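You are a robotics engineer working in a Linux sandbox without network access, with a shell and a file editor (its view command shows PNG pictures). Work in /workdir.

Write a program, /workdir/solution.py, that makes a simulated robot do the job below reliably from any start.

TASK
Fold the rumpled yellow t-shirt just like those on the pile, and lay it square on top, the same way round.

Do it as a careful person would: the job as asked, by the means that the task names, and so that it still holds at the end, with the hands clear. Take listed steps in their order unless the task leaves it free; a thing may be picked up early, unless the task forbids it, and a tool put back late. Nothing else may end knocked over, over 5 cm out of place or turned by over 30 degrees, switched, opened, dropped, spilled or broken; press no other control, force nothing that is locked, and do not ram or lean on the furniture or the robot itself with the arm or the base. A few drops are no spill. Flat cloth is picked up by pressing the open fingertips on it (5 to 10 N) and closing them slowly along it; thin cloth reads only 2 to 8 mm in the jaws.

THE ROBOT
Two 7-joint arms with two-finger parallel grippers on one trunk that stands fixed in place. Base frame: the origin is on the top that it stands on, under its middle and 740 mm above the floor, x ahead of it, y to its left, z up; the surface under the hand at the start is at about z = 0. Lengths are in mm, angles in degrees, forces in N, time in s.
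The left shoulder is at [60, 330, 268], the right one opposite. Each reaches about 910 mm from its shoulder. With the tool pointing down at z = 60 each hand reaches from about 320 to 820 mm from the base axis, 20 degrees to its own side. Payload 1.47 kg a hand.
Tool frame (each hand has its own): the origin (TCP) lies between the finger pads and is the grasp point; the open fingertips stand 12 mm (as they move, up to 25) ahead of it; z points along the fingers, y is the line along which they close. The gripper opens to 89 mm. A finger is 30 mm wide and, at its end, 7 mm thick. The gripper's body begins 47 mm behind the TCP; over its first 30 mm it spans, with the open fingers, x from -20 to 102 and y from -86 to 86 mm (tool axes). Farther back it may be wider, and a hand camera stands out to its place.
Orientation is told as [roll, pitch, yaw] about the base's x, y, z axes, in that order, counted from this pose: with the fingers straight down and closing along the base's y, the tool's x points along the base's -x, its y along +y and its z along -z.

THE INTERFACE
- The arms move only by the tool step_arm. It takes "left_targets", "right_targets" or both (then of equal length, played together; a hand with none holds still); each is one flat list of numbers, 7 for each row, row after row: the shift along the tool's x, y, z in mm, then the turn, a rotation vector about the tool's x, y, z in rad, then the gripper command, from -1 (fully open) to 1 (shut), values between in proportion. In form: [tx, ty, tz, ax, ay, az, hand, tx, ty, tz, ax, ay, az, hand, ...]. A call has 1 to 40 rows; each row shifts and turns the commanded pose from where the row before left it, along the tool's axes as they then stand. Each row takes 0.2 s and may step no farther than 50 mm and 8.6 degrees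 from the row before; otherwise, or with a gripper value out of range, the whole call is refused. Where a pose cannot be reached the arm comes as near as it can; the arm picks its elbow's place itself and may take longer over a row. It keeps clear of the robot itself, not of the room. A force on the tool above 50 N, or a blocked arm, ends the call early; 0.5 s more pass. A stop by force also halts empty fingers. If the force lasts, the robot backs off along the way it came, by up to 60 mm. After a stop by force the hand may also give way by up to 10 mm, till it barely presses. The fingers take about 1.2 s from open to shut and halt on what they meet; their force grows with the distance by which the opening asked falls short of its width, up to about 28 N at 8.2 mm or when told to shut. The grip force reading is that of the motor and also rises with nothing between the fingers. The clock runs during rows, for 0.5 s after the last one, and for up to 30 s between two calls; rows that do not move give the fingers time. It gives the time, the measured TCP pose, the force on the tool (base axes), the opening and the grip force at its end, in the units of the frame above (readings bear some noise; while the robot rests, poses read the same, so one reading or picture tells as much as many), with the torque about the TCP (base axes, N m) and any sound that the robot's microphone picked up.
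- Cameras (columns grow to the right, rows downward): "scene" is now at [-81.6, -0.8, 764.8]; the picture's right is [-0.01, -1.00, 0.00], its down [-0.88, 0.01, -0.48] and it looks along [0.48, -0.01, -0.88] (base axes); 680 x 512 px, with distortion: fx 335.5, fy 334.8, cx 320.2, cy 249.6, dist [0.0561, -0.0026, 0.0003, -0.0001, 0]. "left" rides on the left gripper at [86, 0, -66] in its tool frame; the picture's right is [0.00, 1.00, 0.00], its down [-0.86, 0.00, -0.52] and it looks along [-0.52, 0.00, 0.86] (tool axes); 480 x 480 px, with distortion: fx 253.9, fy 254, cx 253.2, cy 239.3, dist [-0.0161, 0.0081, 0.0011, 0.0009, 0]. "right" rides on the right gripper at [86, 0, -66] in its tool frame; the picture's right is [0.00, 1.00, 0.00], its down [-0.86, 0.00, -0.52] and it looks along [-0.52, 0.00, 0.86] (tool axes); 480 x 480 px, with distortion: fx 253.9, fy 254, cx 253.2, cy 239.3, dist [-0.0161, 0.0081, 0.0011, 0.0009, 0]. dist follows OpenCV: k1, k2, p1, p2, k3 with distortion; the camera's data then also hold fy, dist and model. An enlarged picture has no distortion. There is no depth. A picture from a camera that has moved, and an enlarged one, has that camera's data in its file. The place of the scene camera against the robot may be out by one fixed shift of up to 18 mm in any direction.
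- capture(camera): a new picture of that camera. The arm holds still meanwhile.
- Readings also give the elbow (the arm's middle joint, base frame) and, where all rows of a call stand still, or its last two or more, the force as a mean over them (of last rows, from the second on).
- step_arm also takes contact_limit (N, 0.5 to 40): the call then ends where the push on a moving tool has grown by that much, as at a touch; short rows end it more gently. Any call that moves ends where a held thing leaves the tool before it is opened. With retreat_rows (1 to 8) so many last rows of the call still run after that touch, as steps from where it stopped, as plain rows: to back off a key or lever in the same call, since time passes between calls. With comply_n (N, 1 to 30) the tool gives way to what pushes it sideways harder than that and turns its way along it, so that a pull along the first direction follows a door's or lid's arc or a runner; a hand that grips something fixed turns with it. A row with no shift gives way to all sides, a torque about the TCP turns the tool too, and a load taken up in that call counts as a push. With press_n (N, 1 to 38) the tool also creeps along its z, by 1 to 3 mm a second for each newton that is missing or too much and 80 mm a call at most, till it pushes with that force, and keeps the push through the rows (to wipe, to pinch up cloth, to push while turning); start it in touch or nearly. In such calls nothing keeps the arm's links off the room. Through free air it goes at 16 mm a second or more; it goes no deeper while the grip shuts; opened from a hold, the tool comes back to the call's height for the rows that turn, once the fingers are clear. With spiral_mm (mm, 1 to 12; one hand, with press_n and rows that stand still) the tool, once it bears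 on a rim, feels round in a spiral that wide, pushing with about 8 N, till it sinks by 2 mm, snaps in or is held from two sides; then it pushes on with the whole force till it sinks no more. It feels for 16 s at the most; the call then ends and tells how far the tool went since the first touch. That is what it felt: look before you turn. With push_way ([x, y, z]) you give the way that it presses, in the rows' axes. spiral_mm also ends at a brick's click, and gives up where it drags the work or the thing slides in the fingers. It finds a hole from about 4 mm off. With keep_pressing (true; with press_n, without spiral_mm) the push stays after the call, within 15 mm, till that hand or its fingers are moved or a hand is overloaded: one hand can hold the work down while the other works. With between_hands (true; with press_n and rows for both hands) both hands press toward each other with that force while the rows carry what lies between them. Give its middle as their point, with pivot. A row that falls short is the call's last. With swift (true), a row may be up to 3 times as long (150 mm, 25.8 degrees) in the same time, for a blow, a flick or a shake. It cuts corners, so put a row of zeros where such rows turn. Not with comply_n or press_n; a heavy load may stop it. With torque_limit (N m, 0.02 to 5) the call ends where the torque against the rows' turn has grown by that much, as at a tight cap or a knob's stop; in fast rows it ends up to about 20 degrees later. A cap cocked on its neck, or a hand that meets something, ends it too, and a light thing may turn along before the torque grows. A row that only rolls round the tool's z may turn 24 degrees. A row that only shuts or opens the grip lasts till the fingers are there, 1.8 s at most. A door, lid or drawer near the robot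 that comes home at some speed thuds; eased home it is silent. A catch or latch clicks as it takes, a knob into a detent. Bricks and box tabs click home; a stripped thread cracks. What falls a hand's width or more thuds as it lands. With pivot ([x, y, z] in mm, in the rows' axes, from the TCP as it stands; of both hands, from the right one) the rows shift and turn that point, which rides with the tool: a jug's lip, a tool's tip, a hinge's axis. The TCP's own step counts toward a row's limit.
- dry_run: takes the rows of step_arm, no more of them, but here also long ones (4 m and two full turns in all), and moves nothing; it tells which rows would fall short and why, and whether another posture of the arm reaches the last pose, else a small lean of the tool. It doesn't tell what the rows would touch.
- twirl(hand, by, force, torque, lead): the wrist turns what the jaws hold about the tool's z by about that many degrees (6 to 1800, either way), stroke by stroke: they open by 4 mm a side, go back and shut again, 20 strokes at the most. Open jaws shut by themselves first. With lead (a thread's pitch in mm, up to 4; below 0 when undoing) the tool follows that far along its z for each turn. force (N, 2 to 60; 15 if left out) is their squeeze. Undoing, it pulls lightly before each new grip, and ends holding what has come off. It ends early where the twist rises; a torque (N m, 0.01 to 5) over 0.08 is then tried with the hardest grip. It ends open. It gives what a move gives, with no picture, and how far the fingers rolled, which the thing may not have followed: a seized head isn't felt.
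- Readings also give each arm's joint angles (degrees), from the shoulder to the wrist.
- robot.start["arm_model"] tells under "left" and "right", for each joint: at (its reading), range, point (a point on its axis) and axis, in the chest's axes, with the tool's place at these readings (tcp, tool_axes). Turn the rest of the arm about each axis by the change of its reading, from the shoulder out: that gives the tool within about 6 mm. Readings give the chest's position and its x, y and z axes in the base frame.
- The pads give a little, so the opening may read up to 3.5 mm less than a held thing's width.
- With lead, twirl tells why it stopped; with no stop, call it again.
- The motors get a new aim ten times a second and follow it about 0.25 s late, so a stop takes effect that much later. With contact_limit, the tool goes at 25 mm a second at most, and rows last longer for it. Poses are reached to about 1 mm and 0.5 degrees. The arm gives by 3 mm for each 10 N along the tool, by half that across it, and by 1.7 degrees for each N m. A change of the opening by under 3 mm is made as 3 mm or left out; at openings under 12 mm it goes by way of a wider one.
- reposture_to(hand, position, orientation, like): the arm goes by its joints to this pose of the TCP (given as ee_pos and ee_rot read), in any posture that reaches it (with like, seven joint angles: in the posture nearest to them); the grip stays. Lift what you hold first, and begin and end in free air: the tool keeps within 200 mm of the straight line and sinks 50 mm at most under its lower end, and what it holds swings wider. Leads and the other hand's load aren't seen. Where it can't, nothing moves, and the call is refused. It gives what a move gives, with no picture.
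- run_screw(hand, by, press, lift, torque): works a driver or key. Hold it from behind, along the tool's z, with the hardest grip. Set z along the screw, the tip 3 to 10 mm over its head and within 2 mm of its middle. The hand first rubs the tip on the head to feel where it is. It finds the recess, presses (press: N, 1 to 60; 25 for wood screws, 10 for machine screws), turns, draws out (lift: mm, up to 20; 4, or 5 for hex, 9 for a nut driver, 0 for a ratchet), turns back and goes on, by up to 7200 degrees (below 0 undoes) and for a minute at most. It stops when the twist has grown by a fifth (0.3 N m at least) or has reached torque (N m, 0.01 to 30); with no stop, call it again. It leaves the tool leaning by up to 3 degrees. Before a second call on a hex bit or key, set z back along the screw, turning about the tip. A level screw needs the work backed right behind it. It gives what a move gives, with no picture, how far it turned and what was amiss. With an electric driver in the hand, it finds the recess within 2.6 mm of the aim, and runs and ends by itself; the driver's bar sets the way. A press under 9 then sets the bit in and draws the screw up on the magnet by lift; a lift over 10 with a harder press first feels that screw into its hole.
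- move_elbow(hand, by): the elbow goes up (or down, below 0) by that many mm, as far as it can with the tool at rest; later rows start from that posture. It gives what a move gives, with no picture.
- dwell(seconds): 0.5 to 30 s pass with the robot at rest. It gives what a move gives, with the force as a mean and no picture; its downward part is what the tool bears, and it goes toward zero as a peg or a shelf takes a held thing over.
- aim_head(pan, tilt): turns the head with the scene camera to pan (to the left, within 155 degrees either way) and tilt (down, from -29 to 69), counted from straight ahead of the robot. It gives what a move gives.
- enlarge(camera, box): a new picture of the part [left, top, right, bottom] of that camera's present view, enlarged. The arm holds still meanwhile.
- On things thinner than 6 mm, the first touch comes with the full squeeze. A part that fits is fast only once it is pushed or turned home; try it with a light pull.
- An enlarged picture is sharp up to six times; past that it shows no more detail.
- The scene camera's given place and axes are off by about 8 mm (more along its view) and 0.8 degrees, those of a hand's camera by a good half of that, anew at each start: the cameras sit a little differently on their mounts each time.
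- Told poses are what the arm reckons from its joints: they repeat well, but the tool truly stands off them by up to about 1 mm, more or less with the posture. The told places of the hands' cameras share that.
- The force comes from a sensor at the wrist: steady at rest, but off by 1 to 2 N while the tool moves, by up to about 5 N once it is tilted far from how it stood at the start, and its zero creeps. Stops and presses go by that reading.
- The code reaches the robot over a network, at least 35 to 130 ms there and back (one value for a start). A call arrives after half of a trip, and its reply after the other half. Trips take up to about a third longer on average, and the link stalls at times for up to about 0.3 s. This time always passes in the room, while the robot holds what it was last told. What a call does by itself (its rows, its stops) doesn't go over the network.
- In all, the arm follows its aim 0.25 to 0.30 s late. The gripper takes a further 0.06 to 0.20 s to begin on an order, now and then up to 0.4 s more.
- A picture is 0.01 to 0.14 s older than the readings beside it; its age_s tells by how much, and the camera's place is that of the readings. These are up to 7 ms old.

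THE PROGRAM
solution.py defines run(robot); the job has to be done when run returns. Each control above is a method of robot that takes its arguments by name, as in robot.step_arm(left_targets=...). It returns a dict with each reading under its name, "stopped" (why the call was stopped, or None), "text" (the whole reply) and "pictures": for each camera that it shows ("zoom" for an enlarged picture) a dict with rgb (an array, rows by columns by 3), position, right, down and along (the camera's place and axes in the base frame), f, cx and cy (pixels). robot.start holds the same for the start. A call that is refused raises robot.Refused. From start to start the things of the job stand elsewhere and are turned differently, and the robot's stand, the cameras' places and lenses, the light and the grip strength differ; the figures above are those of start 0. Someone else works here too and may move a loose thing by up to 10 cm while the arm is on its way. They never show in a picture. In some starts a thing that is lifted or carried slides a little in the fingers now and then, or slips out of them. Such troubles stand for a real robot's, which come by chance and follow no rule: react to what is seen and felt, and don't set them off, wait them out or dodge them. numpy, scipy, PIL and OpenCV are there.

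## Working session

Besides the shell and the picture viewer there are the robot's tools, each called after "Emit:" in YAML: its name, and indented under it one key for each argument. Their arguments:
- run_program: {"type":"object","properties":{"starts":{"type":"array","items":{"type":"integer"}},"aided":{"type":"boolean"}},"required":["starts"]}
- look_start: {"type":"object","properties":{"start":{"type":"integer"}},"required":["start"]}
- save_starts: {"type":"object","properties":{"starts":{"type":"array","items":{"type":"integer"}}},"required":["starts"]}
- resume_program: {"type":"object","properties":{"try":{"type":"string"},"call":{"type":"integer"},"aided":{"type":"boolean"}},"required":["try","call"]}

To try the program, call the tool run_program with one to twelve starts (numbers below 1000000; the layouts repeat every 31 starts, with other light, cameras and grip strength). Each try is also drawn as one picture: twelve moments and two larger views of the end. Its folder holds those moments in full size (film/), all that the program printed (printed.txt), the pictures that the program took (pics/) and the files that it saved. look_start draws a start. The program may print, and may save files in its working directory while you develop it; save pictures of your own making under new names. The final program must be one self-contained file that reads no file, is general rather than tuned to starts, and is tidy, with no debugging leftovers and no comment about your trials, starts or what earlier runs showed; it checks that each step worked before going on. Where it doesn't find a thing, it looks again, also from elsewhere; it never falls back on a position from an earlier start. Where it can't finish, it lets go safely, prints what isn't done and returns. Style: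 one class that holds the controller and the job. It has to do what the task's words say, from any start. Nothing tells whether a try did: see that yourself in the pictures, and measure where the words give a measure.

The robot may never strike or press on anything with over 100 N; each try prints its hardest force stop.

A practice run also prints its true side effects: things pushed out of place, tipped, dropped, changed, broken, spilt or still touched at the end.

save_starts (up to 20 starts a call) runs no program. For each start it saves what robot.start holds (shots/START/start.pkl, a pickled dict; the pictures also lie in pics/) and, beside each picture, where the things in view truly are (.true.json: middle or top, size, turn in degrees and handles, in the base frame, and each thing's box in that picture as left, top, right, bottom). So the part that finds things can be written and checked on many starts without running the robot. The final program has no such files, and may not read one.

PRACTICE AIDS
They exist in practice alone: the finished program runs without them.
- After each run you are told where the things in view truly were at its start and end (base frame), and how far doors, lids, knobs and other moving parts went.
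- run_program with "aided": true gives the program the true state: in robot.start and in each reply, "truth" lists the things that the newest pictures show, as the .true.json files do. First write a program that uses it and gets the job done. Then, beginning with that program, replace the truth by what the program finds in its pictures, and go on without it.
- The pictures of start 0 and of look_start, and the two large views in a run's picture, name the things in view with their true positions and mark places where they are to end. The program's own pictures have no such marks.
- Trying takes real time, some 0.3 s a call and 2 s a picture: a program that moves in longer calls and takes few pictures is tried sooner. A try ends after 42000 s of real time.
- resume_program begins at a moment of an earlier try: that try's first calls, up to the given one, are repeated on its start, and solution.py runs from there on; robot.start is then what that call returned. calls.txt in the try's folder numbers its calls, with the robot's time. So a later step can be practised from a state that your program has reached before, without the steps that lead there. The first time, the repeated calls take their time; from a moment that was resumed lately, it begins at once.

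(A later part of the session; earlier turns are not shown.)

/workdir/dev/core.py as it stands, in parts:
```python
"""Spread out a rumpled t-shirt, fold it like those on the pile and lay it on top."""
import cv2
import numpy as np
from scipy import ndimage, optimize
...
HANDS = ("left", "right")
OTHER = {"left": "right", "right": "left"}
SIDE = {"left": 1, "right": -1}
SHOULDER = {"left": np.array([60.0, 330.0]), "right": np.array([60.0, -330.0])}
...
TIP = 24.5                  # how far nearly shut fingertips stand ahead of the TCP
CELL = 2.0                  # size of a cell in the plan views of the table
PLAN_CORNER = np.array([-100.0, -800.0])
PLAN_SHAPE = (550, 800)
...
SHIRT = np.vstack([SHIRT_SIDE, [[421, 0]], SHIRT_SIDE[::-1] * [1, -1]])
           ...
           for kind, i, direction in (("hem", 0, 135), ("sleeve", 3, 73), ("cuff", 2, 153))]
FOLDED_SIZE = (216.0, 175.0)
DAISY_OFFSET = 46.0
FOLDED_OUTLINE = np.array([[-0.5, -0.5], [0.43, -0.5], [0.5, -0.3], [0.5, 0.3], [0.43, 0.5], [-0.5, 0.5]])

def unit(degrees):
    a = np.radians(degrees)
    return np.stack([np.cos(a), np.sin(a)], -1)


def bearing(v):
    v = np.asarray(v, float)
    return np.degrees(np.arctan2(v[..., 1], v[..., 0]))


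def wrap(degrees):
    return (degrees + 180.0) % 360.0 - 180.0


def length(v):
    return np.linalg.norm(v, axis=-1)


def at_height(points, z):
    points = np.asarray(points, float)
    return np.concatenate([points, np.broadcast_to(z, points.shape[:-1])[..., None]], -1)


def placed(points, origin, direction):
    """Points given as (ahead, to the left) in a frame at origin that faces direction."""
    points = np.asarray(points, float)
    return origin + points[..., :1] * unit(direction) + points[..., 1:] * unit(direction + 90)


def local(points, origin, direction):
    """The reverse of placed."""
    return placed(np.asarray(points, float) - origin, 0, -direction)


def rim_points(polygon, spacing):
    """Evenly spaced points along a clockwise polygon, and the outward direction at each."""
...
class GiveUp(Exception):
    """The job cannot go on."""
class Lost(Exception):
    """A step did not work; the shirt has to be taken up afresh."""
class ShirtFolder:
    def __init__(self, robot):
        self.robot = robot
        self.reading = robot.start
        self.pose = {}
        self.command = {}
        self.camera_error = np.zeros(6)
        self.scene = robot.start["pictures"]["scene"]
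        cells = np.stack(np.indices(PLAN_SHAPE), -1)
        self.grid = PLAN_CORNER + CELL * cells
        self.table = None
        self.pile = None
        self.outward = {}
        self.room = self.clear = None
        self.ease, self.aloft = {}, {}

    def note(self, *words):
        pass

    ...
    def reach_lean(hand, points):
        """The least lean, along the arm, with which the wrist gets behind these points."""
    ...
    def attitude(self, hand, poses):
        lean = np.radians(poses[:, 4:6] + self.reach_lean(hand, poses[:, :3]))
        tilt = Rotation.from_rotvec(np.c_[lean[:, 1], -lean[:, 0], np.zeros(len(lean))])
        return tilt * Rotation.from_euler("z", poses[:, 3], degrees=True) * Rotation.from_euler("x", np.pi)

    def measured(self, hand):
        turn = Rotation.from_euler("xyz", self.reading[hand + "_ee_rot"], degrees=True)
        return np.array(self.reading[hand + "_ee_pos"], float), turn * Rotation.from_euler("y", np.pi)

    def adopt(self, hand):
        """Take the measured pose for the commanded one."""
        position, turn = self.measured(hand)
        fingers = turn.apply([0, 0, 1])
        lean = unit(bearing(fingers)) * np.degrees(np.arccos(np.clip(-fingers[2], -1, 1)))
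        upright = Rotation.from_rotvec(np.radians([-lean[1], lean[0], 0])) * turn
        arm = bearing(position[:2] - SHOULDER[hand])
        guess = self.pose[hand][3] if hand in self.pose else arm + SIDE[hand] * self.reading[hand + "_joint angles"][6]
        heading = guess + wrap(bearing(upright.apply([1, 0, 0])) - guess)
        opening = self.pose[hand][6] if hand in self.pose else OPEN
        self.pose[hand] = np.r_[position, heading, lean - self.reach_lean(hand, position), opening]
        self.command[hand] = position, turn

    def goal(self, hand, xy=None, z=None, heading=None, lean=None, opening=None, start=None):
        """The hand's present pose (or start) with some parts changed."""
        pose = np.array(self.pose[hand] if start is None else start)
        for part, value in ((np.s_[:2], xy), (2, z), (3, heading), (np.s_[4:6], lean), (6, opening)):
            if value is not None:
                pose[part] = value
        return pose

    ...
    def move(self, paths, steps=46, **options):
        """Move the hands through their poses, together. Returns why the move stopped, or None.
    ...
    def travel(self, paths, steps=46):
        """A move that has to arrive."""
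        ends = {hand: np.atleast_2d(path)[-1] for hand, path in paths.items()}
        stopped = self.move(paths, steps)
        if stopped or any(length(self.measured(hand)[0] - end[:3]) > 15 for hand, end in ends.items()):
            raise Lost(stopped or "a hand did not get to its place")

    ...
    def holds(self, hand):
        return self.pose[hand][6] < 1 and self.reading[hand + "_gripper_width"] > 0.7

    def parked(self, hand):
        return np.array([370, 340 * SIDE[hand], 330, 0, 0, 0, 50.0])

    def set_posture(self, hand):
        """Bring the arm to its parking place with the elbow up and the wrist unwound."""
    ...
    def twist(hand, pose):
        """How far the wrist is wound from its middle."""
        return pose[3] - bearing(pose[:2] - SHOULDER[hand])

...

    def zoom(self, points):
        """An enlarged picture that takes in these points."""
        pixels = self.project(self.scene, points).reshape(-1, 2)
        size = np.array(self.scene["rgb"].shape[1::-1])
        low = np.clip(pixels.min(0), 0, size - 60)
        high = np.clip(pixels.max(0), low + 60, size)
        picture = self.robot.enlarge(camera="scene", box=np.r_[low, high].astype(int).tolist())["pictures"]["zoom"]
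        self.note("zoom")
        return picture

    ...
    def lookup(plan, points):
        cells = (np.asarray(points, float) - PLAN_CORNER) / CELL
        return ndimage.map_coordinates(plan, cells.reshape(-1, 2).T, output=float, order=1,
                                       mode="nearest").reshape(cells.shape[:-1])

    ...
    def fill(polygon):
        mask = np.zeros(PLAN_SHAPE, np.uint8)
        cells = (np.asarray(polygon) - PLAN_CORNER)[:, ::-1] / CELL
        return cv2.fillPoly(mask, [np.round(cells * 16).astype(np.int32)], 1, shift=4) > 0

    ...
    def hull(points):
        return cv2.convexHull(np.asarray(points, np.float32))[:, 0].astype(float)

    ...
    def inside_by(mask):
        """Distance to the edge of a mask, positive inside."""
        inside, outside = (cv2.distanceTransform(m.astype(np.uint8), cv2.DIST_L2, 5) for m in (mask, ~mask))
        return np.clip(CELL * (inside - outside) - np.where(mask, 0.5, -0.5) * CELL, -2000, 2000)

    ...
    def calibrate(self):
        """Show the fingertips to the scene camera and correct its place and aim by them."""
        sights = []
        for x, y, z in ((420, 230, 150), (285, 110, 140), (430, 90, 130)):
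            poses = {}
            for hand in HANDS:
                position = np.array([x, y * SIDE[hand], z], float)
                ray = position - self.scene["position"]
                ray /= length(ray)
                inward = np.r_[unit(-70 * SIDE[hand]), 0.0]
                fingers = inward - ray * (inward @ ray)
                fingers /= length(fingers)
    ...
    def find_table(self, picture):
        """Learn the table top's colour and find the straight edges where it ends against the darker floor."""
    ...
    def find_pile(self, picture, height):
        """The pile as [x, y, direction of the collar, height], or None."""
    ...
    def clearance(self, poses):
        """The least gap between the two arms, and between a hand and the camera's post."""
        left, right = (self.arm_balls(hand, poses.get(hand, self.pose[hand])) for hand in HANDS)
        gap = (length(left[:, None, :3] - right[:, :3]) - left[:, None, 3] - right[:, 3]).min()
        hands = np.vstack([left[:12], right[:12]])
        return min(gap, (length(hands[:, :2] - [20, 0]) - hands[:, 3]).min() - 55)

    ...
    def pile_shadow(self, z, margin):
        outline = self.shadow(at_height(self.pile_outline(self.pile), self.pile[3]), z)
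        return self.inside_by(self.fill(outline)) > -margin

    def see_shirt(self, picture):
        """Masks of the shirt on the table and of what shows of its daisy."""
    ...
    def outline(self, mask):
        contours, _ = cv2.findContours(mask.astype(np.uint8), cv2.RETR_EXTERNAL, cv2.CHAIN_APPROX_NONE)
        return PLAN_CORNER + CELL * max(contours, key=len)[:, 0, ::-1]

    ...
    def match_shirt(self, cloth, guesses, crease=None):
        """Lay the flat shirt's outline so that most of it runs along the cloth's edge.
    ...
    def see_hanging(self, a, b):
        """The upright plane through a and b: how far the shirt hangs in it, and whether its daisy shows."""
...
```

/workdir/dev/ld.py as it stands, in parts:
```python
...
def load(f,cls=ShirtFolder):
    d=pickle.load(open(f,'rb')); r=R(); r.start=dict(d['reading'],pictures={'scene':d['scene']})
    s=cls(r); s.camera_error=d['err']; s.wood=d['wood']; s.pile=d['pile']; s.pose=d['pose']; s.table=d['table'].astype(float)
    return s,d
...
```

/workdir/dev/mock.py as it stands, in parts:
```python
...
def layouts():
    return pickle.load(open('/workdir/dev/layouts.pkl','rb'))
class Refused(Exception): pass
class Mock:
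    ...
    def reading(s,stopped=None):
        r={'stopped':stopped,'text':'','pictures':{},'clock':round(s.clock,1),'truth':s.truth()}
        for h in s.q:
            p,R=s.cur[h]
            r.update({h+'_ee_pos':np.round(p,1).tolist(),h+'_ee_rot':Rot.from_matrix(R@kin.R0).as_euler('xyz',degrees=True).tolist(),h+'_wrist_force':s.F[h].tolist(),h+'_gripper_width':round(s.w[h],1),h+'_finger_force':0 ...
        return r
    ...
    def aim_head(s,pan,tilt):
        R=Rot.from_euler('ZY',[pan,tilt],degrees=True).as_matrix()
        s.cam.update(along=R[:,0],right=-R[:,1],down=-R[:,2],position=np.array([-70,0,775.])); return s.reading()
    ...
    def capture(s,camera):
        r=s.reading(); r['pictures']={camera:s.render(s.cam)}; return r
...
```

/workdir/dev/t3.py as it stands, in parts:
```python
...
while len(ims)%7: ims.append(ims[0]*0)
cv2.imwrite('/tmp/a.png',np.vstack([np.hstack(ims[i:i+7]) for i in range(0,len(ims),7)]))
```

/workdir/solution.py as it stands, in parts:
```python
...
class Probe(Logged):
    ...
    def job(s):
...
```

```bash
cd /workdir/dev; python3 - <<'EOF'
s=open('core.py').read()
s=s.replace('import cv2\n','import itertools\n\nimport cv2\n',1)
s=s.replace('''CELL = 2.0 ''','''TWIST = 150.0               # how far a wrist may be wound either way
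CELL = 2.0 ''',1)
s=s.replace('''FOLDED_SIZE = (216.0, 175.0)
DAISY_OFFSET = 46.0
''','''SHIRT_DROP = 450.0          # how far it hangs under the hands when held by its hem
SIDE_CREASE = 90.0          # from the middle line to the side creases
CROSS_CREASE = 218.0        # from the hem to the last crease

# A folded shirt: its whole size, that of its flat top, and where the daisy is on it.
PILE_SIZE = (229.0, 189.0)
FOLDED_SIZE = (216.0, 175.0)
DAISY_OFFSET = 46.0
PILE_TOP = 55.0
''',1)
s=s.replace('(285, 110, 140)','(325, 125, 140)')
s=s.replace('''        self.ease, self.aloft = {}, {}
''','''        self.ease, self.aloft = {}, {}
        self.stage = None
        self.wood = None
''')
s=s.replace('''    def zoom(self, points):''','''    def capture(self):
        self.scene = self.robot.capture(camera="scene")["pictures"]["scene"]
        return self.scene

    def zoom(self, points):''')
open('core.py','w').write(s)
EOF
cat > job.py <<'EOF'

    def look(self, around=None):
        """Masks of the shirt and its daisy, from a picture that takes in the given points of the table."""
        if around is None:
            around = self.grid[self.see_shirt(self.capture())[0]]
        around = np.asarray(around, float).reshape(-1, 2)
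        if len(around):
            around = self.hull(around)
            picture = self.zoom(at_height(around[:, None] + 90 * unit(np.arange(0, 360, 45)), 0.0))
            cloth, daisy = self.see_shirt(picture)
            self.note("look", picture)
            if cloth.sum() * CELL ** 2 > 12000:
                return cloth, daisy
        raise Lost("the shirt is not in sight")

    def locate_pile(self):
        """Find the pile, also after it has been moved. Returns whether it is in sight."""
        rough = self.find_pile(self.capture(), PILE_TOP) if self.pile is None else self.pile
        if rough is None:
            return False
        picture = self.zoom(at_height(rough[:2] + 260 * unit(np.arange(0, 360, 45)), PILE_TOP))
        pile = self.find_pile(picture, PILE_TOP)
        self.note("pile picture", picture)
        if pile is None:
            return False
        self.pile = pile
        if self.room is None or length(pile[:2] - rough[:2]) > 8:
            self.map_room()
        return True

    # -------------------------------------------------------------- planning

    def map_room(self):
        """Maps of how much room there is for cloth and for each hand, on the table and high above it."""
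        footprint = placed(FOLDED_OUTLINE * PILE_SIZE, self.pile[:2], self.pile[2])
        from_pile = -self.inside_by(self.fill(footprint))
        from_post = length(self.grid - [30, 0])
        radius = {hand: length(self.grid - SHOULDER[hand]) for hand in HANDS}
        self.clear = np.minimum.reduce([from_pile - 20, from_post - 70, radius["left"] - 80, radius["right"] - 80,
                                        self.grid[..., 0] - 60])
        self.room = np.minimum.reduce([self.clear, self.table + 5, -self.inside_by(self.pile_shadow(4.0, 10))])
        for hand in HANDS:
            robot = np.minimum.reduce([radius[OTHER[hand]] - 210, from_post - 135, radius[hand] - 150,
                                       0.6 * (790 - radius[hand]), self.grid[..., 0] - 100])
            self.aloft[hand] = robot
            self.ease[hand] = np.minimum.reduce([robot, from_pile - 55, self.table - 15])
        self.stage = self.place_to_drape(450, 300)

    def best_place(self, directions, margins):
        """The frame [x, y, direction] that leaves the most room, and what its lack of room costs.

        margins(at) lists the margins, where at(map, points) is the map's least value at points of the frame.
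        """
        origins = self.grid[100:420:6, 160:641:6].reshape(-1, 2)
        best = None
        for direction in directions:
            def at(plan, points):
                cells = np.round((placed(points, origins[:, None], direction) - PLAN_CORNER) / CELL).astype(int)
                return plan[np.clip(cells[..., 0], 0, PLAN_SHAPE[0] - 1), np.clip(cells[..., 1], 0, PLAN_SHAPE[1] - 1)].min(-1)

            values = np.array(margins(at))
            cost = (np.maximum(45 - values, 0) ** 2 + 6 * np.minimum(values, 0) ** 2).sum(0)
            cost += 0.01 * origins[:, 1] ** 2 + 0.5 * wrap(direction - np.median(directions)) ** 2
            i = np.argmin(cost)
            if best is None or cost[i] < best[1]:
                best = np.r_[origins[i], direction], cost[i], values[:, i]
        self.note("place", best[0], round(best[1]), best[2].round())
        return best[:2]

    def place_to_draw(self, hand):
        """Where one hand can drag the hanging shirt out, from the frame's origin along its direction."""
        return self.best_place(90 * SIDE[hand] + np.arange(-45, 46, 15), lambda at: [
            at(self.room, [[x, y] for x in (-30, 100, 250) for y in (-110, 110)]),
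            at(self.aloft[hand], [[0, 0]]) - 90, at(self.aloft[hand], [[330, 0]]) - 60,
            at(self.ease[OTHER[hand]], [[60, -60], [60, 60]]) - 40])[0]

    def place_to_drape(self, width, drop):
        """Where the hands can lay the stretched shirt out ahead of themselves."""
        side = width / 2
        return self.best_place(np.arange(-40, 41, 10), lambda at: [
            at(self.room, [[x, y] for x in (0, 0.4 * drop, 0.8 * drop) for y in (-side, 0, side)] + [[drop, 0]]),
            *(at(self.ease[hand], [[0, side * SIDE[hand]]]) - 20 for hand in HANDS),
            *(at(self.ease[hand], [[drop - 20, 0]]) for hand in HANDS),
            *(at(self.aloft[hand], [[drop + 50, side * SIDE[hand]]]) for hand in HANDS)])[0]

    def place_to_fold(self, collar_far):
        """Where the flat shirt can be laid and folded, with its collar towards or away from the robot."""
        def margins(at):
            values = [at(self.room, rim_points(SHIRT, 70)[0]), at(self.room, SHIRT),
                      at(self.clear, [[470, t] for t in (-190, -90, 0, 90, 190)]) + 20]
            for hand in HANDS:
                side = SIDE[hand] if collar_far else -SIDE[hand]
                values += [at(self.ease[hand], [[14, 145 * side], [14, 80 * side], [395, 80 * side]]),
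                           at(self.aloft[hand], [[SHIRT_DROP + 20, 145 * side]]),
                           np.maximum(*(np.minimum(at(self.ease[near], [[14, 145 * side], [14, 60 * side]]),
                                                   at(self.ease[OTHER[near]], [[335, 235 * side], [335, -20 * side]]))
                                        for near in HANDS))]
            return values + [at(self.ease[self.carrier()], [[CROSS_CREASE, 0]])]

        return self.best_place((0 if collar_far else 180) + np.arange(-48, 49, 8), margins)

    def carrier(self):
        """The hand that reaches both ends of the pile best."""
        ends = placed([[-95, 0], [135, 0]], self.pile[:2], self.pile[2])
        return min(HANDS, key=lambda hand: length(ends - SHOULDER[hand]).max())

    # -------------------------------------------------------------- handling

    def headings(self, hand, point, direction):
        """The headings at which the jaws close across direction and both fingertips meet the table."""
        arm = bearing(point - SHOULDER[hand])
        lean = length(self.reach_lean(hand, np.r_[point, TIP]))
        slack = np.degrees(np.arcsin(min(1, 5 / max(lean, 1))))
        twists = wrap(direction - arm + np.array([0, 180]))
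        twists += np.clip(wrap(2 * twists) / 2, -slack, slack) - wrap(2 * twists) / 2
        return [arm + twist for twist in twists if abs(twist) < TWIST + 5]

    def facing(self, hand, point, direction, start=None):
        """The heading, reached by the shorter turn, at which the held corner points in direction."""
        heading = (self.pose[hand] if start is None else start)[3]
        arm = bearing(np.asarray(point) - SHOULDER[hand])
        return np.clip(heading + wrap(direction - self.outward[hand] - heading), arm - TWIST, arm + TWIST)

    def tip_pose(self, hand, point, height, heading, lean=(0, 0), opening=0):
        """The pose that brings the fingertips to a point and height."""
        pose = np.r_[point, height + TIP, heading, lean, opening]
        pose[:3] = np.r_[point, height] - TIP * self.attitude(hand, pose[None])[0].apply([0, 0, 1])
        return pose

    def grips(self, hand, tip, direction, inset=20, leans=(0,)):
        """The poses in which a hand can pinch a corner that points in direction."""
        point = tip - inset * unit(direction)
        return [self.tip_pose(hand, point, 6 + 0.25 * abs(lean), heading, -lean * unit(direction), 50)
                for heading in self.headings(hand, point, direction) for lean in leans]

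    def choose(self, options):
        """From each hand's possible paths, those that keep the arms apart and the wrists least wound."""
        def cost(paths):
            stages = [dict(zip(options, poses)) for poses in zip(*paths)]
            wound = max(abs(self.twist(hand, pose)) for stage in stages for hand, pose in stage.items())
            turned = max(abs(path[0][3] - self.pose[hand][3]) for hand, path in zip(options, paths))
            gap = min(self.clearance(stage) for stage in stages)
            reach = min(self.lookup(self.ease[hand], path[i][:2]) for hand, path in zip(options, paths) for i in (0, -1))
            return (0.3 * wound + 0.1 * turned + 8 * max(wound - TWIST, 0) + 5 * max(25 - gap, 0) + 4 * max(40 - reach, 0)
                    + sum(length(path[0][4:6]) for path in paths))

        choices = [(cost(paths), dict(zip(options, paths))) for paths in itertools.product(*options.values())]
        return min(choices, key=lambda choice: choice[0])

    def pinch(self, poses, hover=110):
        """Set the open fingertips on the cloth, press, and close them along it."""
        paths = {}
        for hand, pose in poses.items():
            above = self.goal(hand, z=hover, start=pose)
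            paths[hand] = [self.clear_of_cloth(hand, hover), above, self.goal(hand, z=pose[2] + 14, start=pose), pose]
        self.travel(paths, [60, 100, 36, 14])
        for _ in range(3):
            rows = {hand: [self.goal(hand, opening=share * self.pose[hand][6]) for share in (1, 0.75, 0.5, 0.25, 0, 0)]
                    for hand in poses}
            if not self.move(rows, press_n=7):
                break
            for hand in poses:
                self.pose[hand][6] = self.reading[hand + "_gripper_width"]
        for hand in poses:
            self.pose[hand][6] = 0
        if not all(self.holds(hand) for hand in poses):
            raise Lost("a pinch caught nothing")

    def clear_of_cloth(self, hand, z):
        """The pose at which a hand is at least at height z, and no nearer to its arm's base than is safe there."""
        offset = self.pose[hand][:2] - SHOULDER[hand]
        point = SHOULDER[hand] + offset * max(1, 175 / length(offset))
        return self.goal(hand, point, max(z, self.pose[hand][2]))

    def check_hold(self, hands=HANDS):
        if not all(self.holds(hand) for hand in hands):
            raise Lost("the shirt slipped out of the fingers")

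    def release(self, hands=HANDS, opening=45):
        self.move({hand: self.goal(hand, opening=opening) for hand in hands})

    def park(self, hands=HANDS):
        lifted = {hand: self.clear_of_cloth(hand, min(self.pose[hand][2] + 85, 230)) for hand in hands}
        self.move({hand: [lifted[hand], self.parked(hand)] for hand in hands}, [46, 110])

    def put_down(self):
        """Lay whatever is held on the free part of the table and take the hands away."""
        holding = [hand for hand in HANDS if self.holds(hand)]
        if any(self.pose[hand][2] > 90 for hand in holding):
            width = min(self.span(), 300) if len(holding) == 2 else 0
            paths = {hand: [self.goal(hand, placed([x, SIDE[hand] * width / 2], self.stage[:2], self.stage[2]), z, lean=(0, 0))
                            for x, z in ((260, max(self.pose[hand][2], 330)), (60, 70))] for hand in holding}
            idle = [hand for hand in HANDS if hand not in holding]
            if idle:
                self.release(idle)
                self.park(idle)
            self.move(paths)
        self.release()
        self.park()

    # ------------------------------------------------------------- spreading

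    def take_corners(self, corners):
        """Pinch a corner (tip, direction) with each given hand, so that it can be turned away from the other hand."""
        points = {hand: corners[hand][0] if hand in corners else self.pose[hand][:2] for hand in HANDS}
        options = {}
        for hand, (tip, direction) in corners.items():
            away = bearing(tip - points[OTHER[hand]]) if len(corners) == 2 or self.holds(OTHER[hand]) else direction
            turn = wrap(away - direction) + wrap(90 * SIDE[hand] - away)
            options[hand] = [[pose, self.goal(hand, [420, 150 * SIDE[hand]], 400, pose[3] + turn, (0, 0), start=pose)]
                             for pose in self.grips(hand, tip, direction, leans=(0, 20))]
        cost, paths = self.choose(options)
        self.note("take", {hand: np.round(path[0]).tolist() for hand, path in paths.items()}, round(cost))
        for hand, path in paths.items():
            self.outward[hand] = corners[hand][1] - path[0][3]
        self.pinch({hand: path[0] for hand, path in paths.items()})

    def draw_out(self):
        """Hang the shirt from its sharpest tip, drag its lower end over the table and pinch that too."""
        liked = "right" if self.place_to_fold(True)[1] < self.place_to_fold(False)[1] + 1000 else "left"
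        choices = [(angle + 0.5 * max(30 - self.lookup(self.ease[hand], tip), 0) + 15 * (hand != liked), hand, tip, direction)
                   for tip, direction, angle in self.tips(self.look()[0]) for hand in HANDS
                   if self.lookup(self.ease[hand], tip) > -45]
        if not choices:
            raise Lost("no corner of the shirt is within reach")
        _, hand, tip, direction = min(choices, key=lambda choice: choice[0])
        self.take_corners({hand: (tip, direction)})
        *start, way = self.place_to_draw(hand)
        top = self.goal(hand, start, 560, self.facing(hand, start, way), (0, 0))
        self.travel({hand: [self.clear_of_cloth(hand, 240), top]}, 60)
        self.check_hold([hand])
        self.travel({hand: [self.goal(hand, placed([x, 0], start, way), z) for x, z in ((15, 490), (330, 250))]}, 36)
        self.check_hold([hand])
        cloth, _ = self.look(placed([[-60, -120], [-60, 120], [330, -120], [330, 120]], start, way))
        tip, direction, _ = min(self.tips(cloth), key=lambda tip: tip[0] @ unit(way) + 0.3 * tip[2])
        self.take_corners({OTHER[hand]: (tip, direction)})

    def pair(self, middle, z, line, width, splay=0, start=None):
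        """Poses of both hands, width apart on a line that runs from the right hand to the left."""
        poses = {}
        for hand in HANDS:
            point, last = middle + SIDE[hand] * width / 2 * unit(line), start and start[hand]
            heading = self.facing(hand, point, line - 90 + SIDE[hand] * (90 + splay), last)
            poses[hand] = self.goal(hand, point, z, heading, (0, 0))
        return poses

    def span(self):
        return length(self.measured("left")[0] - self.measured("right")[0])

    def hold_up(self):
        """Lift the shirt by both hands and draw it taut. Returns how far it hangs and whether its daisy shows."""
        left, right = (self.pose[hand][:3] for hand in HANDS)
        width = max(self.span() - 15, 200)
        first = np.r_[(left + right)[:2] / 2, 110, bearing(left - right)]
        middle, line = placed([200, 0], self.stage[:2], self.stage[2]), self.stage[2] + 90
        last = np.r_[middle, 520, first[3] + wrap(line - first[3])]
        stages = [{hand: self.clear_of_cloth(hand, 70) for hand in HANDS}]
        for share in (0.33, 0.67, 1):
            x, y, z, direction = first + share * (last - first)
            stages.append(self.pair(np.array([x, y]), z, direction, width, 0, stages[-1]))
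        self.travel({hand: [poses[hand] for poses in stages] for hand in HANDS}, [46, 70, 80, 70])
        self.check_hold()
        self.move(self.pair(middle, 520, line, 560), 5, contact_limit=3)
        self.check_hold()
        drop, daisy = self.see_hanging(self.pose["left"][:3], self.pose["right"][:3])
        self.note("hanging", round(self.span()), drop, daisy)
        return drop, daisy > 600

    def lay(self, frame, line, drop, way, splay):
        """Drag the hanging shirt down over the table, so that it trails from the frame's origin along its direction."""
        width = self.span() - 8
        above = self.pair(placed([way, 0], frame[:2], frame[2]), max(drop + 70, 380), line, width)
        ahead = self.pair(placed([way, 0], frame[:2], frame[2]), drop + 20, line, width, 0, above)
        near = self.pair(placed([35, 0], frame[:2], frame[2]), TIP + 24, line, width, splay, ahead)
        last = self.pair(frame[:2], TIP + 11, line, width, splay, near)
        self.travel({hand: [above[hand], ahead[hand], near[hand], last[hand]] for hand in HANDS}, [55, 40, 34, 20])
        self.check_hold()

    def drape(self, drop):
        """Lay the stretched shirt out. Returns its free corners by kind, and the hand that is nearer to the hem."""
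        width, drop = self.span(), np.clip(drop, 240, 450)
        frame = self.place_to_drape(width, drop - 30)
        self.lay(frame, frame[2] + 90, drop, drop + 40, 20)
        cloth, _ = self.look(placed([[x, y] for x in (0, drop) for y in (-240, 240)], frame[:2], frame[2]))
        hidden = self.hidden()
        tips = [tip for tip in self.tips(cloth) if local(tip[0], frame[:2], frame[2])[0] > 90
                and not self.lookup(hidden, tip[0] + 10 * unit(tip[1]))]
        if not tips:
            raise Lost("no corner of the shirt lies free")
        guesses = [np.r_[placed(-corner, tip, a), a] for tip, direction, _ in tips[:6]
                   for _, corner, facing in CORNERS for a in direction - facing + np.arange(-18, 19, 6)]
        shirt, matched = self.match_shirt(cloth, guesses, (frame[:2], frame[2] + 180))
        free = {"hem": [], "sleeve": [], "cuff": []}
        for kind, corner, facing in CORNERS if matched > 180 else ():
            free[kind] += [tip[:2] for tip in tips if length(placed(corner, shirt[:2], shirt[2]) - tip[0]) < 30
                           and abs(wrap(shirt[2] + facing - tip[1])) < 35][:1]
        free["any"] = [max(tips, key=lambda tip: local(tip[0], frame[:2], frame[2])[0] - tip[2])[:2]]
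        height = {hand: local(self.pose[hand][:2], shirt[:2], shirt[2])[0] for hand in HANDS}
        self.note("match", shirt.round(), round(matched), {k: len(v) for k, v in free.items()}, height)
        return free, min(HANDS, key=height.get)

    def take_hem(self):
        """Change grips on the crumpled shirt until each hand holds a corner of its hem."""
        on_hem = set()
        for _ in range(5):
            free, lower = self.drape(self.hold_up()[0])
            hand = OTHER[next(iter(on_hem))] if on_hem else lower
            if len(free["hem"]) == 2:
                corners = dict(zip(HANDS, sorted(free["hem"], key=lambda corner: -corner[0][1])))
                on_hem = set(HANDS)
            elif free["hem"]:
                corners = {hand: free["hem"][0]}
                on_hem.add(hand)
            else:
                corners = {hand: (free["sleeve"] or free["any"])[0]}
            self.release(corners)
            self.take_corners(corners)
            if len(on_hem) == 2:
                return
        raise Lost("the shirt's hem did not come free")

    def lay_flat(self):
        """Lay the shirt, held by its hem, on its face. Returns its frame, its mask and whether it lies well."""
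        drop, face_near = self.hold_up()
        if not (235 < self.span() < 350 and drop > 370):
            raise Lost("the hands do not hold the hem's corners")
        frame = self.place_to_fold(face_near)[0]
        start = placed([14, 0], frame[:2], frame[2])
        self.lay(np.r_[start, frame[2]], frame[2] + (90 if face_near else -90), SHIRT_DROP, SHIRT_DROP + 15,
                 40 if face_near else -40)
        self.release()
        self.park()
        cloth, daisy = self.look(placed(SHIRT, frame[:2], frame[2]))
        guesses = [np.r_[placed([x, y], frame[:2], frame[2]), frame[2] + a]
                   for x in (-20, 0, 20) for y in (-20, 0, 20) for a in (-5, 0, 5)]
        shirt, matched = self.match_shirt(cloth, guesses)
        trunk = [[s, t] for s in range(12, 400, 12) for t in range(-110, 111, 10)]
        covered = self.lookup(cloth, placed(trunk, shirt[:2], shirt[2])).mean()
        self.note("flat", shirt.round(), round(matched), round(covered, 3), daisy.sum() * CELL ** 2)
        return shirt, cloth, covered > 0.96 and matched > 700 and daisy.sum() * CELL ** 2 < 1500

    def spread(self):
        """Get the shirt to lie flat on its face. Returns its frame and its mask."""
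        self.draw_out()
        self.take_hem()
        for _ in range(2):
            shirt, cloth, well = self.lay_flat()
            if well:
                return shirt, cloth
            corners = sorted((self.corner(cloth, shirt, [0, 159 * side], 135 * side) for side in (1, -1)),
                             key=lambda corner: -corner[0][1])
            self.take_corners(dict(zip(HANDS, corners)))
        raise Lost("the shirt does not lie flat")

    # --------------------------------------------------------------- folding

    def corner(self, cloth, shirt, near, facing, reach=70):
        """The point of the cloth, close to a point of the shirt's frame, that lies farthest in a direction."""
        points = local(self.outline(cloth), shirt[:2], shirt[2])
        score = points @ unit(facing) - 2 * np.maximum(length(points - near) - reach, 0)
        return placed(points[score > score.max() - 3].mean(0), shirt[:2], shirt[2]), shirt[2] + facing

    def flap(self, hand, grip, point, way, radius, short, lean):
        """The path on which a hand turns cloth over, from point along way, about a crease that is radius away."""
        path = [grip]
        for along, height, share in ((0.4, 0.55, 0.3), (0.95, 0.8, 0.6), (1.5, 0.55, 0.9), (2, 0, 1)):
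            place = point + along * (radius - short / 2) * unit(way)
            tilt = (1 - share) * grip[4:6] - share * lean * unit(way)
            path.append(self.tip_pose(hand, place, max(height * (radius - short / 2), 20), grip[3], tilt))
        return path

    def turn_over(self, paths):
        self.pinch({hand: path[0] for hand, path in paths.items()})
        self.travel({hand: path[1:] for hand, path in paths.items()}, 30)
        self.check_hold(paths)
        self.release(paths, 40)
        self.park(paths)

    def fold_side(self, shirt, cloth, side):
        """Turn one side of the shirt over its back, by the hem's corner and the sleeve."""
        way = shirt[2] - 90 * side
        corners = [self.corner(cloth, shirt, [0, 159 * side], 135 * side),
                   self.corner(cloth, shirt, [320, 220 * side], 75 * side, 110)]
        plans = []
        for order in (HANDS, HANDS[::-1]):
            options = {}
            for hand, (tip, direction) in zip(order, corners):
                point = tip - 20 * unit(direction)
                radius = side * local(point, shirt[:2], shirt[2])[1] - SIDE_CREASE
                options[hand] = [self.flap(hand, grip, point, way, radius, 16, lean)
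                                 for grip in self.grips(hand, tip, direction) for lean in (20,)]
            plans.append(self.choose(options))
        cost, paths = min(plans, key=lambda plan: plan[0])
        self.note("side", side, round(cost), [local(c[0], shirt[:2], shirt[2]).round() for c in corners])
        self.turn_over(paths)

    def edges(self, cloth, shirt, stations):
        """The cloth's right and left edges at each distance from the hem."""
        across = np.arange(-300, 301.0)
        inside = self.lookup(cloth, placed(np.stack(np.meshgrid(stations, across, indexing="ij"), -1), shirt[:2], shirt[2])) > 0.5
        return across[inside.argmax(1)], across[::-1][inside[:, ::-1].argmax(1)]

    def fold_sides(self, shirt, cloth):
        """Fold both sides in. Returns the frame and the width of the strip."""
        for side in (1, -1):
            self.fold_side(shirt, cloth, side)
            cloth, _ = self.look(placed(SHIRT, shirt[:2], shirt[2]))
            stations = np.arange(30.0, 391, 30)
            right, left = self.edges(cloth, shirt, stations)
            self.note("edges", right, left)
        slope, offset = np.polyfit(stations, (left + right) / 2, 1)
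        strip = np.r_[placed([0, offset], shirt[:2], shirt[2]), shirt[2] + np.degrees(slope)]
        points = local(self.grid[cloth], strip[:2], strip[2])
        strip[:2] = placed([np.percentile(points[:, 0], 1.5) - 6, 0], strip[:2], strip[2])
        self.note("strip", strip.round(1), "length", np.ptp(points[:, 0]), "width", left - right)
        return strip, cloth

    def fold_in_half(self, strip, cloth):
        """Turn the strip's hem over onto its shoulders."""
        right, left = self.edges(cloth, strip, [25.0, 40.0])
        points = local(self.grid[cloth], strip[:2], strip[2])
        radius = np.percentile(points[:, 0], 99.8) - (PILE_SIZE[0] - 8) - 20
        facing = abs(wrap(strip[2])) < 90
        options = {}
        for hand in HANDS:
            side = SIDE[hand] if facing else -SIDE[hand]
            edge = (left if side > 0 else right).mean()
            point = placed([20, edge - 17 * side], strip[:2], strip[2])
            apart = -8 * side * unit(strip[2] + 90)
            options[hand] = []
            for heading in self.headings(hand, point, strip[2]):
                path = self.flap(hand, self.tip_pose(hand, point, 10, heading, apart, 50), point, strip[2], radius, 20, 35)
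                for pose, share in zip(path[1:], (0.3, 0.6, 0.9, 1)):
                    pose[4:6] += share * apart
                path[-1][2] += 12
                options[hand].append(path)
        cost, paths = self.choose(options)
        self.note("half", round(cost), radius)
        self.turn_over(paths)
        return self.measure_bundle(strip)

    def measure_bundle(self, frame):
        """The middle and direction of the folded shirt on the table, and its length and width."""
        cloth, _ = self.look(placed([[s, t] for s in (200, 450) for t in (-110, 110)], frame[:2], frame[2]))
        points = self.grid[cloth]
        direction = min(frame[2] + np.arange(-20, 21), key=lambda a: np.ptp(np.percentile(
            local(points, 0, a), [2, 98], axis=0), axis=0).prod())
        low, high = np.percentile(local(points, 0, direction), [1, 99], axis=0)
        bundle = np.r_[placed((low + high) / 2, 0, direction), direction]
        self.note("bundle", bundle.round(1), (high - low).round())
        return bundle, high - low

    # -------------------------------------------------------------- stacking

    def stack(self, bundle, size):
        """Lift the bundle by its fold, turn its face up and draw it onto the pile."""
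        if not self.locate_pile():
            raise GiveUp("the pile is no longer in sight")
        hand = self.carrier()
        point = placed([-size[0] / 2 + self.bite, 0], bundle[:2], bundle[2])
        top = self.pile[3] + 8
        start = placed([PILE_SIZE[0] / 2 + 30, 0], self.pile[:2], self.pile[2])
        end = placed([-PILE_SIZE[0] / 2 + 14, 0], self.pile[:2], self.pile[2])
        options = []
        for heading in self.headings(hand, point, bundle[2] + 90):
            grip = self.tip_pose(hand, point, 18, heading, -self.tilt * unit(bundle[2]), 70)
            for turn in wrap(self.pile[2] - bundle[2] - 180) + np.array([-360, 0, 360]):
                lean = self.end_lean(hand, end) * unit(self.pile[2])
                options.append([grip, self.tip_pose(hand, point + 60 * unit(bundle[2]), 120, heading),
                                self.tip_pose(hand, point + 110 * unit(bundle[2]), 270, heading),
                                self.tip_pose(hand, start, top + size[0] + 50, heading + turn),
                                self.tip_pose(hand, start, top + size[0] - 10, heading + turn),
                                self.tip_pose(hand, (start + end) / 2, top + size[0] / 2, heading + turn, lean / 2),
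                                self.tip_pose(hand, end, top + 14, heading + turn, lean)])
        cost, paths = self.choose({hand: options})
        path = paths[hand]
        self.note("stack", hand, round(cost), np.round(path))
        self.pinch({hand: path[0]})
        self.travel({hand: path[1:3]}, 36)
        self.check_hold([hand])
        self.zoom(at_height(path[2][:2] + 200 * unit(np.arange(0, 360, 45)), np.array([0, 300] * 4)))
        self.travel({hand: [self.goal(hand, z=path[3][2]), path[3]]}, 46)
        self.check_hold([hand])
        self.zoom(at_height(start + 200 * unit(np.arange(0, 360, 45)), np.array([0, 300] * 4)))
        self.travel({hand: path[4:]}, 22)
        self.check_hold([hand])
        self.zoom(at_height(self.pile[:2] + 220 * unit(np.arange(0, 360, 45)), top))
        self.release([hand], 55)
        self.park([hand])
        picture = self.zoom(at_height(self.pile[:2] + 220 * unit(np.arange(0, 360, 45)), top))
        self.note("pile picture", picture)
        self.note("laid", self.find_pile(picture, self.pile[3] + 20), self.pile)

    bite = 16
    tilt = 10

    def end_lean(self, hand, point):
        """How far the fingers may lean towards the pile's collar without the wrist crowding the arm's base."""
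        return max(lean for lean in (0, 12, 24, 36) if lean == 0 or 190 < length(
            point - 250 * np.sin(np.radians(lean)) * unit(self.pile[2]) - SHOULDER[hand]) < 660)

    # ------------------------------------------------------------------- job

    def prepare(self):
        for hand in HANDS:
            self.set_posture(hand)
        self.reading = self.robot.aim_head(pan=0, tilt=52)
        self.capture()
        self.calibrate()
        self.move({hand: self.parked(hand) for hand in HANDS}, 100)
        self.find_table(self.capture())
        if not self.locate_pile():
            raise GiveUp("the pile is not in sight")

    def work(self):
        self.prepare()
        for _ in range(self.attempts):
            try:
                strip, cloth = self.fold_sides(*self.spread())
                self.stack(*self.fold_in_half(strip, cloth))
                return
            except Lost as trouble:
                print(f"Starting over: {trouble}.")
                self.put_down()
        raise GiveUp("the shirt could not be folded")

    attempts = 3

    def run(self):
        try:
            self.work()
        except GiveUp as reason:
            print(f"The shirt is not folded on the pile: {reason}.")
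EOF
cat > log.py <<'EOF'


import time,builtins,pickle
_log=open('log.txt','w')
def print(*a):
    builtins.print(*a,file=_log); _log.flush()
class Timeout(Exception): pass
class Logged(ShirtFolder):
    shots=0
    limit=300
    def truth(s):
        T=s.reading.get('truth') or []
        T=[x for x in T if x['name']=='daisy t-shirt']
        return T[0] if T else None
    def note(s,*w):
        if w[0]=='move':
            L=s.reading
            print(f"t={L['clock']} {w[2] or ''} rows={len(next(iter(w[1].values())))} {'STOP '+L['stopped'][:90] if L['stopped'] else ''}")
            for h,p in w[1].items():
                print('    ',h[0],np.round(p[-1]).astype(int).tolist(),'at',L[h+'_ee_pos'],'miss',round(s.miss[h],1),'F',L[h+'_wrist_force'],'w',L[h+'_gripper_width'],L[h+'_finger_force'],'q',np.round(L[h+'_joint angles']).astype(int).tolist())
            if L['clock']>s.limit: raise Timeout()
        elif w[0]=='zoom':
            t=s.truth()
            print('zoom',(t.get('own_corners'),t.get('neck'),t.get('lies_open')) if t else '')
        elif w[0] in('look','pile picture'):
            s.shots+=1; name=f"{'L' if w[0]=='look' else 'P'}{s.shots:02d}"; print('dump',name); s.dump(name,pic=w[1])
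        else: print(*w)
    def dump(s,name,**k):
        pickle.dump(dict(k,err=s.camera_error,wood=s.wood,pile=s.pile,pose=dict(s.pose),truth=s.truth(),reading={a:b for a,b in s.reading.items() if a!='pictures'},scene={a:(b if a!='rgb' else b[:,:,:1]*0) for a,b in s.scene.items()},table=s.table.astype('f2')),open(name+'.pkl','wb'))
EOF
cat > exp.py <<'EOF'


def run(robot):
    import traceback
    try: Logged(robot).run()
    except Timeout: print('TIMEOUT')
    except Exception: print(traceback.format_exc())
EOF
cat core.py job.py log.py exp.py > ../solution.py
cat > t4.py <<'EOF'
import pickle,numpy as np,time,cv2
exec(open('/workdir/dev/core.py').read()+open('/workdir/dev/job.py').read())
L=pickle.load(open('/workdir/dev/layouts.pkl','rb'))
class R: pass
ims=[]
for k in range(31):
    r=R(); r.start={'pictures':{'scene':{'position':np.array([-70,0,775.])}}}
    s=ShirtFolder(r); s.table=np.full(PLAN_SHAPE,500.)
    T=np.array(L[k]['table']); c=T.mean(0)
    for a,b in zip(T,np.roll(T,-1,0)):
        n=unit(bearing(b-a)+90); n*=np.sign(n@(a-c)); s.table=np.minimum(s.table,(a-s.grid)@n)
    s.pile=np.r_[L[k]['pile'],55]; t=time.time(); s.map_room(); t1=time.time()
    N=[]; s.note=lambda *w:N.append(w)
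    A,B=s.place_to_fold(True),s.place_to_fold(False); t2=time.time()
    print(k,s.carrier()[0],'far',A[0].astype(int),round(A[1]),int(N[0][3].min()),N[0][3].argmin(),'near',B[0].astype(int),round(B[1]),int(N[1][3].min()),N[1][3].argmin(),'drape',s.stage.astype(int),'draw',s.place_to_draw('left').astype(int),s.place_to_draw('right').astype(int))
    im=np.full((250,330,3),255,'uint8'); px=lambda P:np.round(np.c_[165-np.array(P)[:,1]/4,215-np.array(P)[:,0]/4]).astype('int32')
    cv2.polylines(im,[px(T)],True,(0,0,0)); cv2.fillPoly(im,[px(placed(FOLDED_OUTLINE*PILE_SIZE,s.pile[:2],s.pile[2]))],(0,200,255))
    cv2.line(im,*map(tuple,px(placed([[0,0],[110,0]],s.pile[:2],s.pile[2]))),(0,0,0))
    for F,col in((A[0],(255,0,0)),(B[0],(0,0,255))): cv2.polylines(im,[px(placed(SHIRT,F[:2],F[2]))],True,col)
    for p in([60,330],[60,-330],[10,0]): cv2.circle(im,tuple(px([p])[0]),16,(100,100,100),-1)
    cv2.circle(im,tuple(px([L[k]['heap'][1]])[0]),3,(0,150,0),-1)
    cv2.putText(im,str(k),(3,20),0,.7,(0,0,0),2); ims.append(im)
ims+=[ims[0]*0]*5
cv2.imwrite('/tmp/a.png',np.vstack([np.hstack(ims[i:i+6]) for i in range(0,36,6)]))
print(t1-t,t2-t1)
EOF
python3 t4.py
```

```text
0 r far [232 120 -16] 1041 28 5 near [580 -12 148] 4155 1 7 drape [244 216   0] draw [316   0  90] [ 352  132 -105]
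1 r far [220 -96  32] 14936 -15 1 near [568  36 188] 29485 -18 4 drape [208  48 -20] draw [316 -12  90] [376 132 -75]
2 r far [184  72   0] 4676 2 5 near [580  60 156] 15542 -8 7 drape [244 204   0] draw [316   0  90] [352 156 -90]
3 r far [184   0   0] 148 36 5 near [640  60 180] 2528 17 4 drape [280  96   0] draw [316   0  90] [328  60 -90]
4 r far [220 168 -16] 3784 6 5 near [592  60 156] 7503 4 5 drape [232 228   0] draw [316   0  90] [ 400  156 -105]
5 r far [184   0   0] 161 36 5 near [652  72 180] 1704 17 4 drape [340  96   0] draw [316   0  90] [496  36 -90]
6 r far [196 -48  24] 6759 -5 8 near [580  36 188] 10422 -6 4 drape [208  72 -10] draw [316   0  90] [316  96 -90]
7 r far [232  96  -8] 1584 16 5 near [592 -12 148] 3544 8 7 drape [256 204   0] draw [316   0  90] [ 388  132 -105]
8 l far [232   0   0] 0 53 5 near [640   0 180] 0 51 8 drape [256   0   0] draw [316   0  90] [316   0 -90]
9 r far [208 -24   8] 148 35 8 near [652  48 180] 303 34 4 drape [268  48   0] draw [316   0  90] [412  36 -90]
10 l far [220  12 -48] 14351 -15 4 near [ 688 -228  164] 6608 -3 3 drape [ 256 -120    0] draw [316   0  90] [316   0 -90]
11 l far [232   0   0] 0 53 5 near [724   0 180] 0 49 5 drape [412   0   0] draw [316   0  90] [316   0 -90]
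12 r far [220  24  -8] 153 35 1 near [652  96 180] 3136 2 4 drape [280 132   0] draw [316   0  90] [316  96 -90]
13 r far [220   0   0] 0 45 5 near [664  24 180] 6 45 3 drape [352  24   0] draw [316   0  90] [436   0 -90]
14 r far [148  36  24] 6428 2 3 near [568  48 180] 26379 -26 8 drape [244 144 -10] draw [316   0  90] [340 132 -90]
15 l far [172 -12  -8] 1051 24 1 near [592 -12 180] 1199 22 4 drape [268 -24   0] draw [316   0  90] [316   0 -90]
16 r far [172   0   0] 382 32 5 near [604   0 180] 262 34 4 drape [256   0   0] draw [316   0  90] [316   0 -90]
17 l far [208  24  -8] 154 35 5 near [640 -36 180] 144 36 7 drape [268 -36   0] draw [424 -24  90] [316   0 -90]
18 r far [160  24  24] 4096 10 5 near [580  36 180] 7832 -1 7 drape [232  84 -10] draw [316   0  90] [340  48 -90]
19 r far [160 108  -8] 15090 -10 1 near [580 192 172] 50625 -47 4 drape [220 252   0] draw [376   0  90] [ 352  180 -105]
20 r far [220   0   0] 31 40 1 near [652  72 180] 1831 17 4 drape [232  72 -10] draw [316   0  90] [340  24 -90]
21 r far [160  36  16] 2741 11 5 near [580  60 156] 13002 -8 7 drape [256 192   0] draw [316   0  90] [352 156 -90]
22 r far [184   0   0] 259 36 0 near [628  72 180] 6298 0 4 drape [244  96 -10] draw [316   0  90] [316  72 -90]
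23 l far [ 280 -192    8] 650 33 4 near [664 -72 196] 4469 -5 8 drape [ 256 -204    0] draw [ 352 -192   75] [400   0 -90]
24 r far [184   0   0] 148 36 5 near [628  24 180] 265 34 5 drape [316  36   0] draw [316   0  90] [448   0 -90]
25 r far [244 108  -8] 955 22 5 near [604 -12 148] 3077 15 7 drape [268 180   0] draw [316   0  90] [364 144 -90]
26 r far [148 -24 -16] 4567 8 8 near [568   0 180] 6685 -2 4 drape [256   0   0] draw [316   0  90] [316   0 -90]
27 r far [232 288  -8] 18362 -16 1 near [604 132 164] 23632 -24 5 drape [244 300 -10] draw [352  84  90] [352 240 -90]
28 r far [244  12   8] 165 38 1 near [676  96 180] 909 22 4 drape [280 108   0] draw [316   0  90] [436  84 -90]
29 r far [148  36  24] 8205 1 0 near [604 120 164] 14209 -18 5 drape [268 240 -10] draw [316  12  90] [352 204 -90]
30 r far [208 -12   8] 279 32 5 near [652  72 180] 2343 14 8 drape [280  96   0] draw [316   0  90] [388  60 -90]
0.12879681587219238 0.43750452995300293
```

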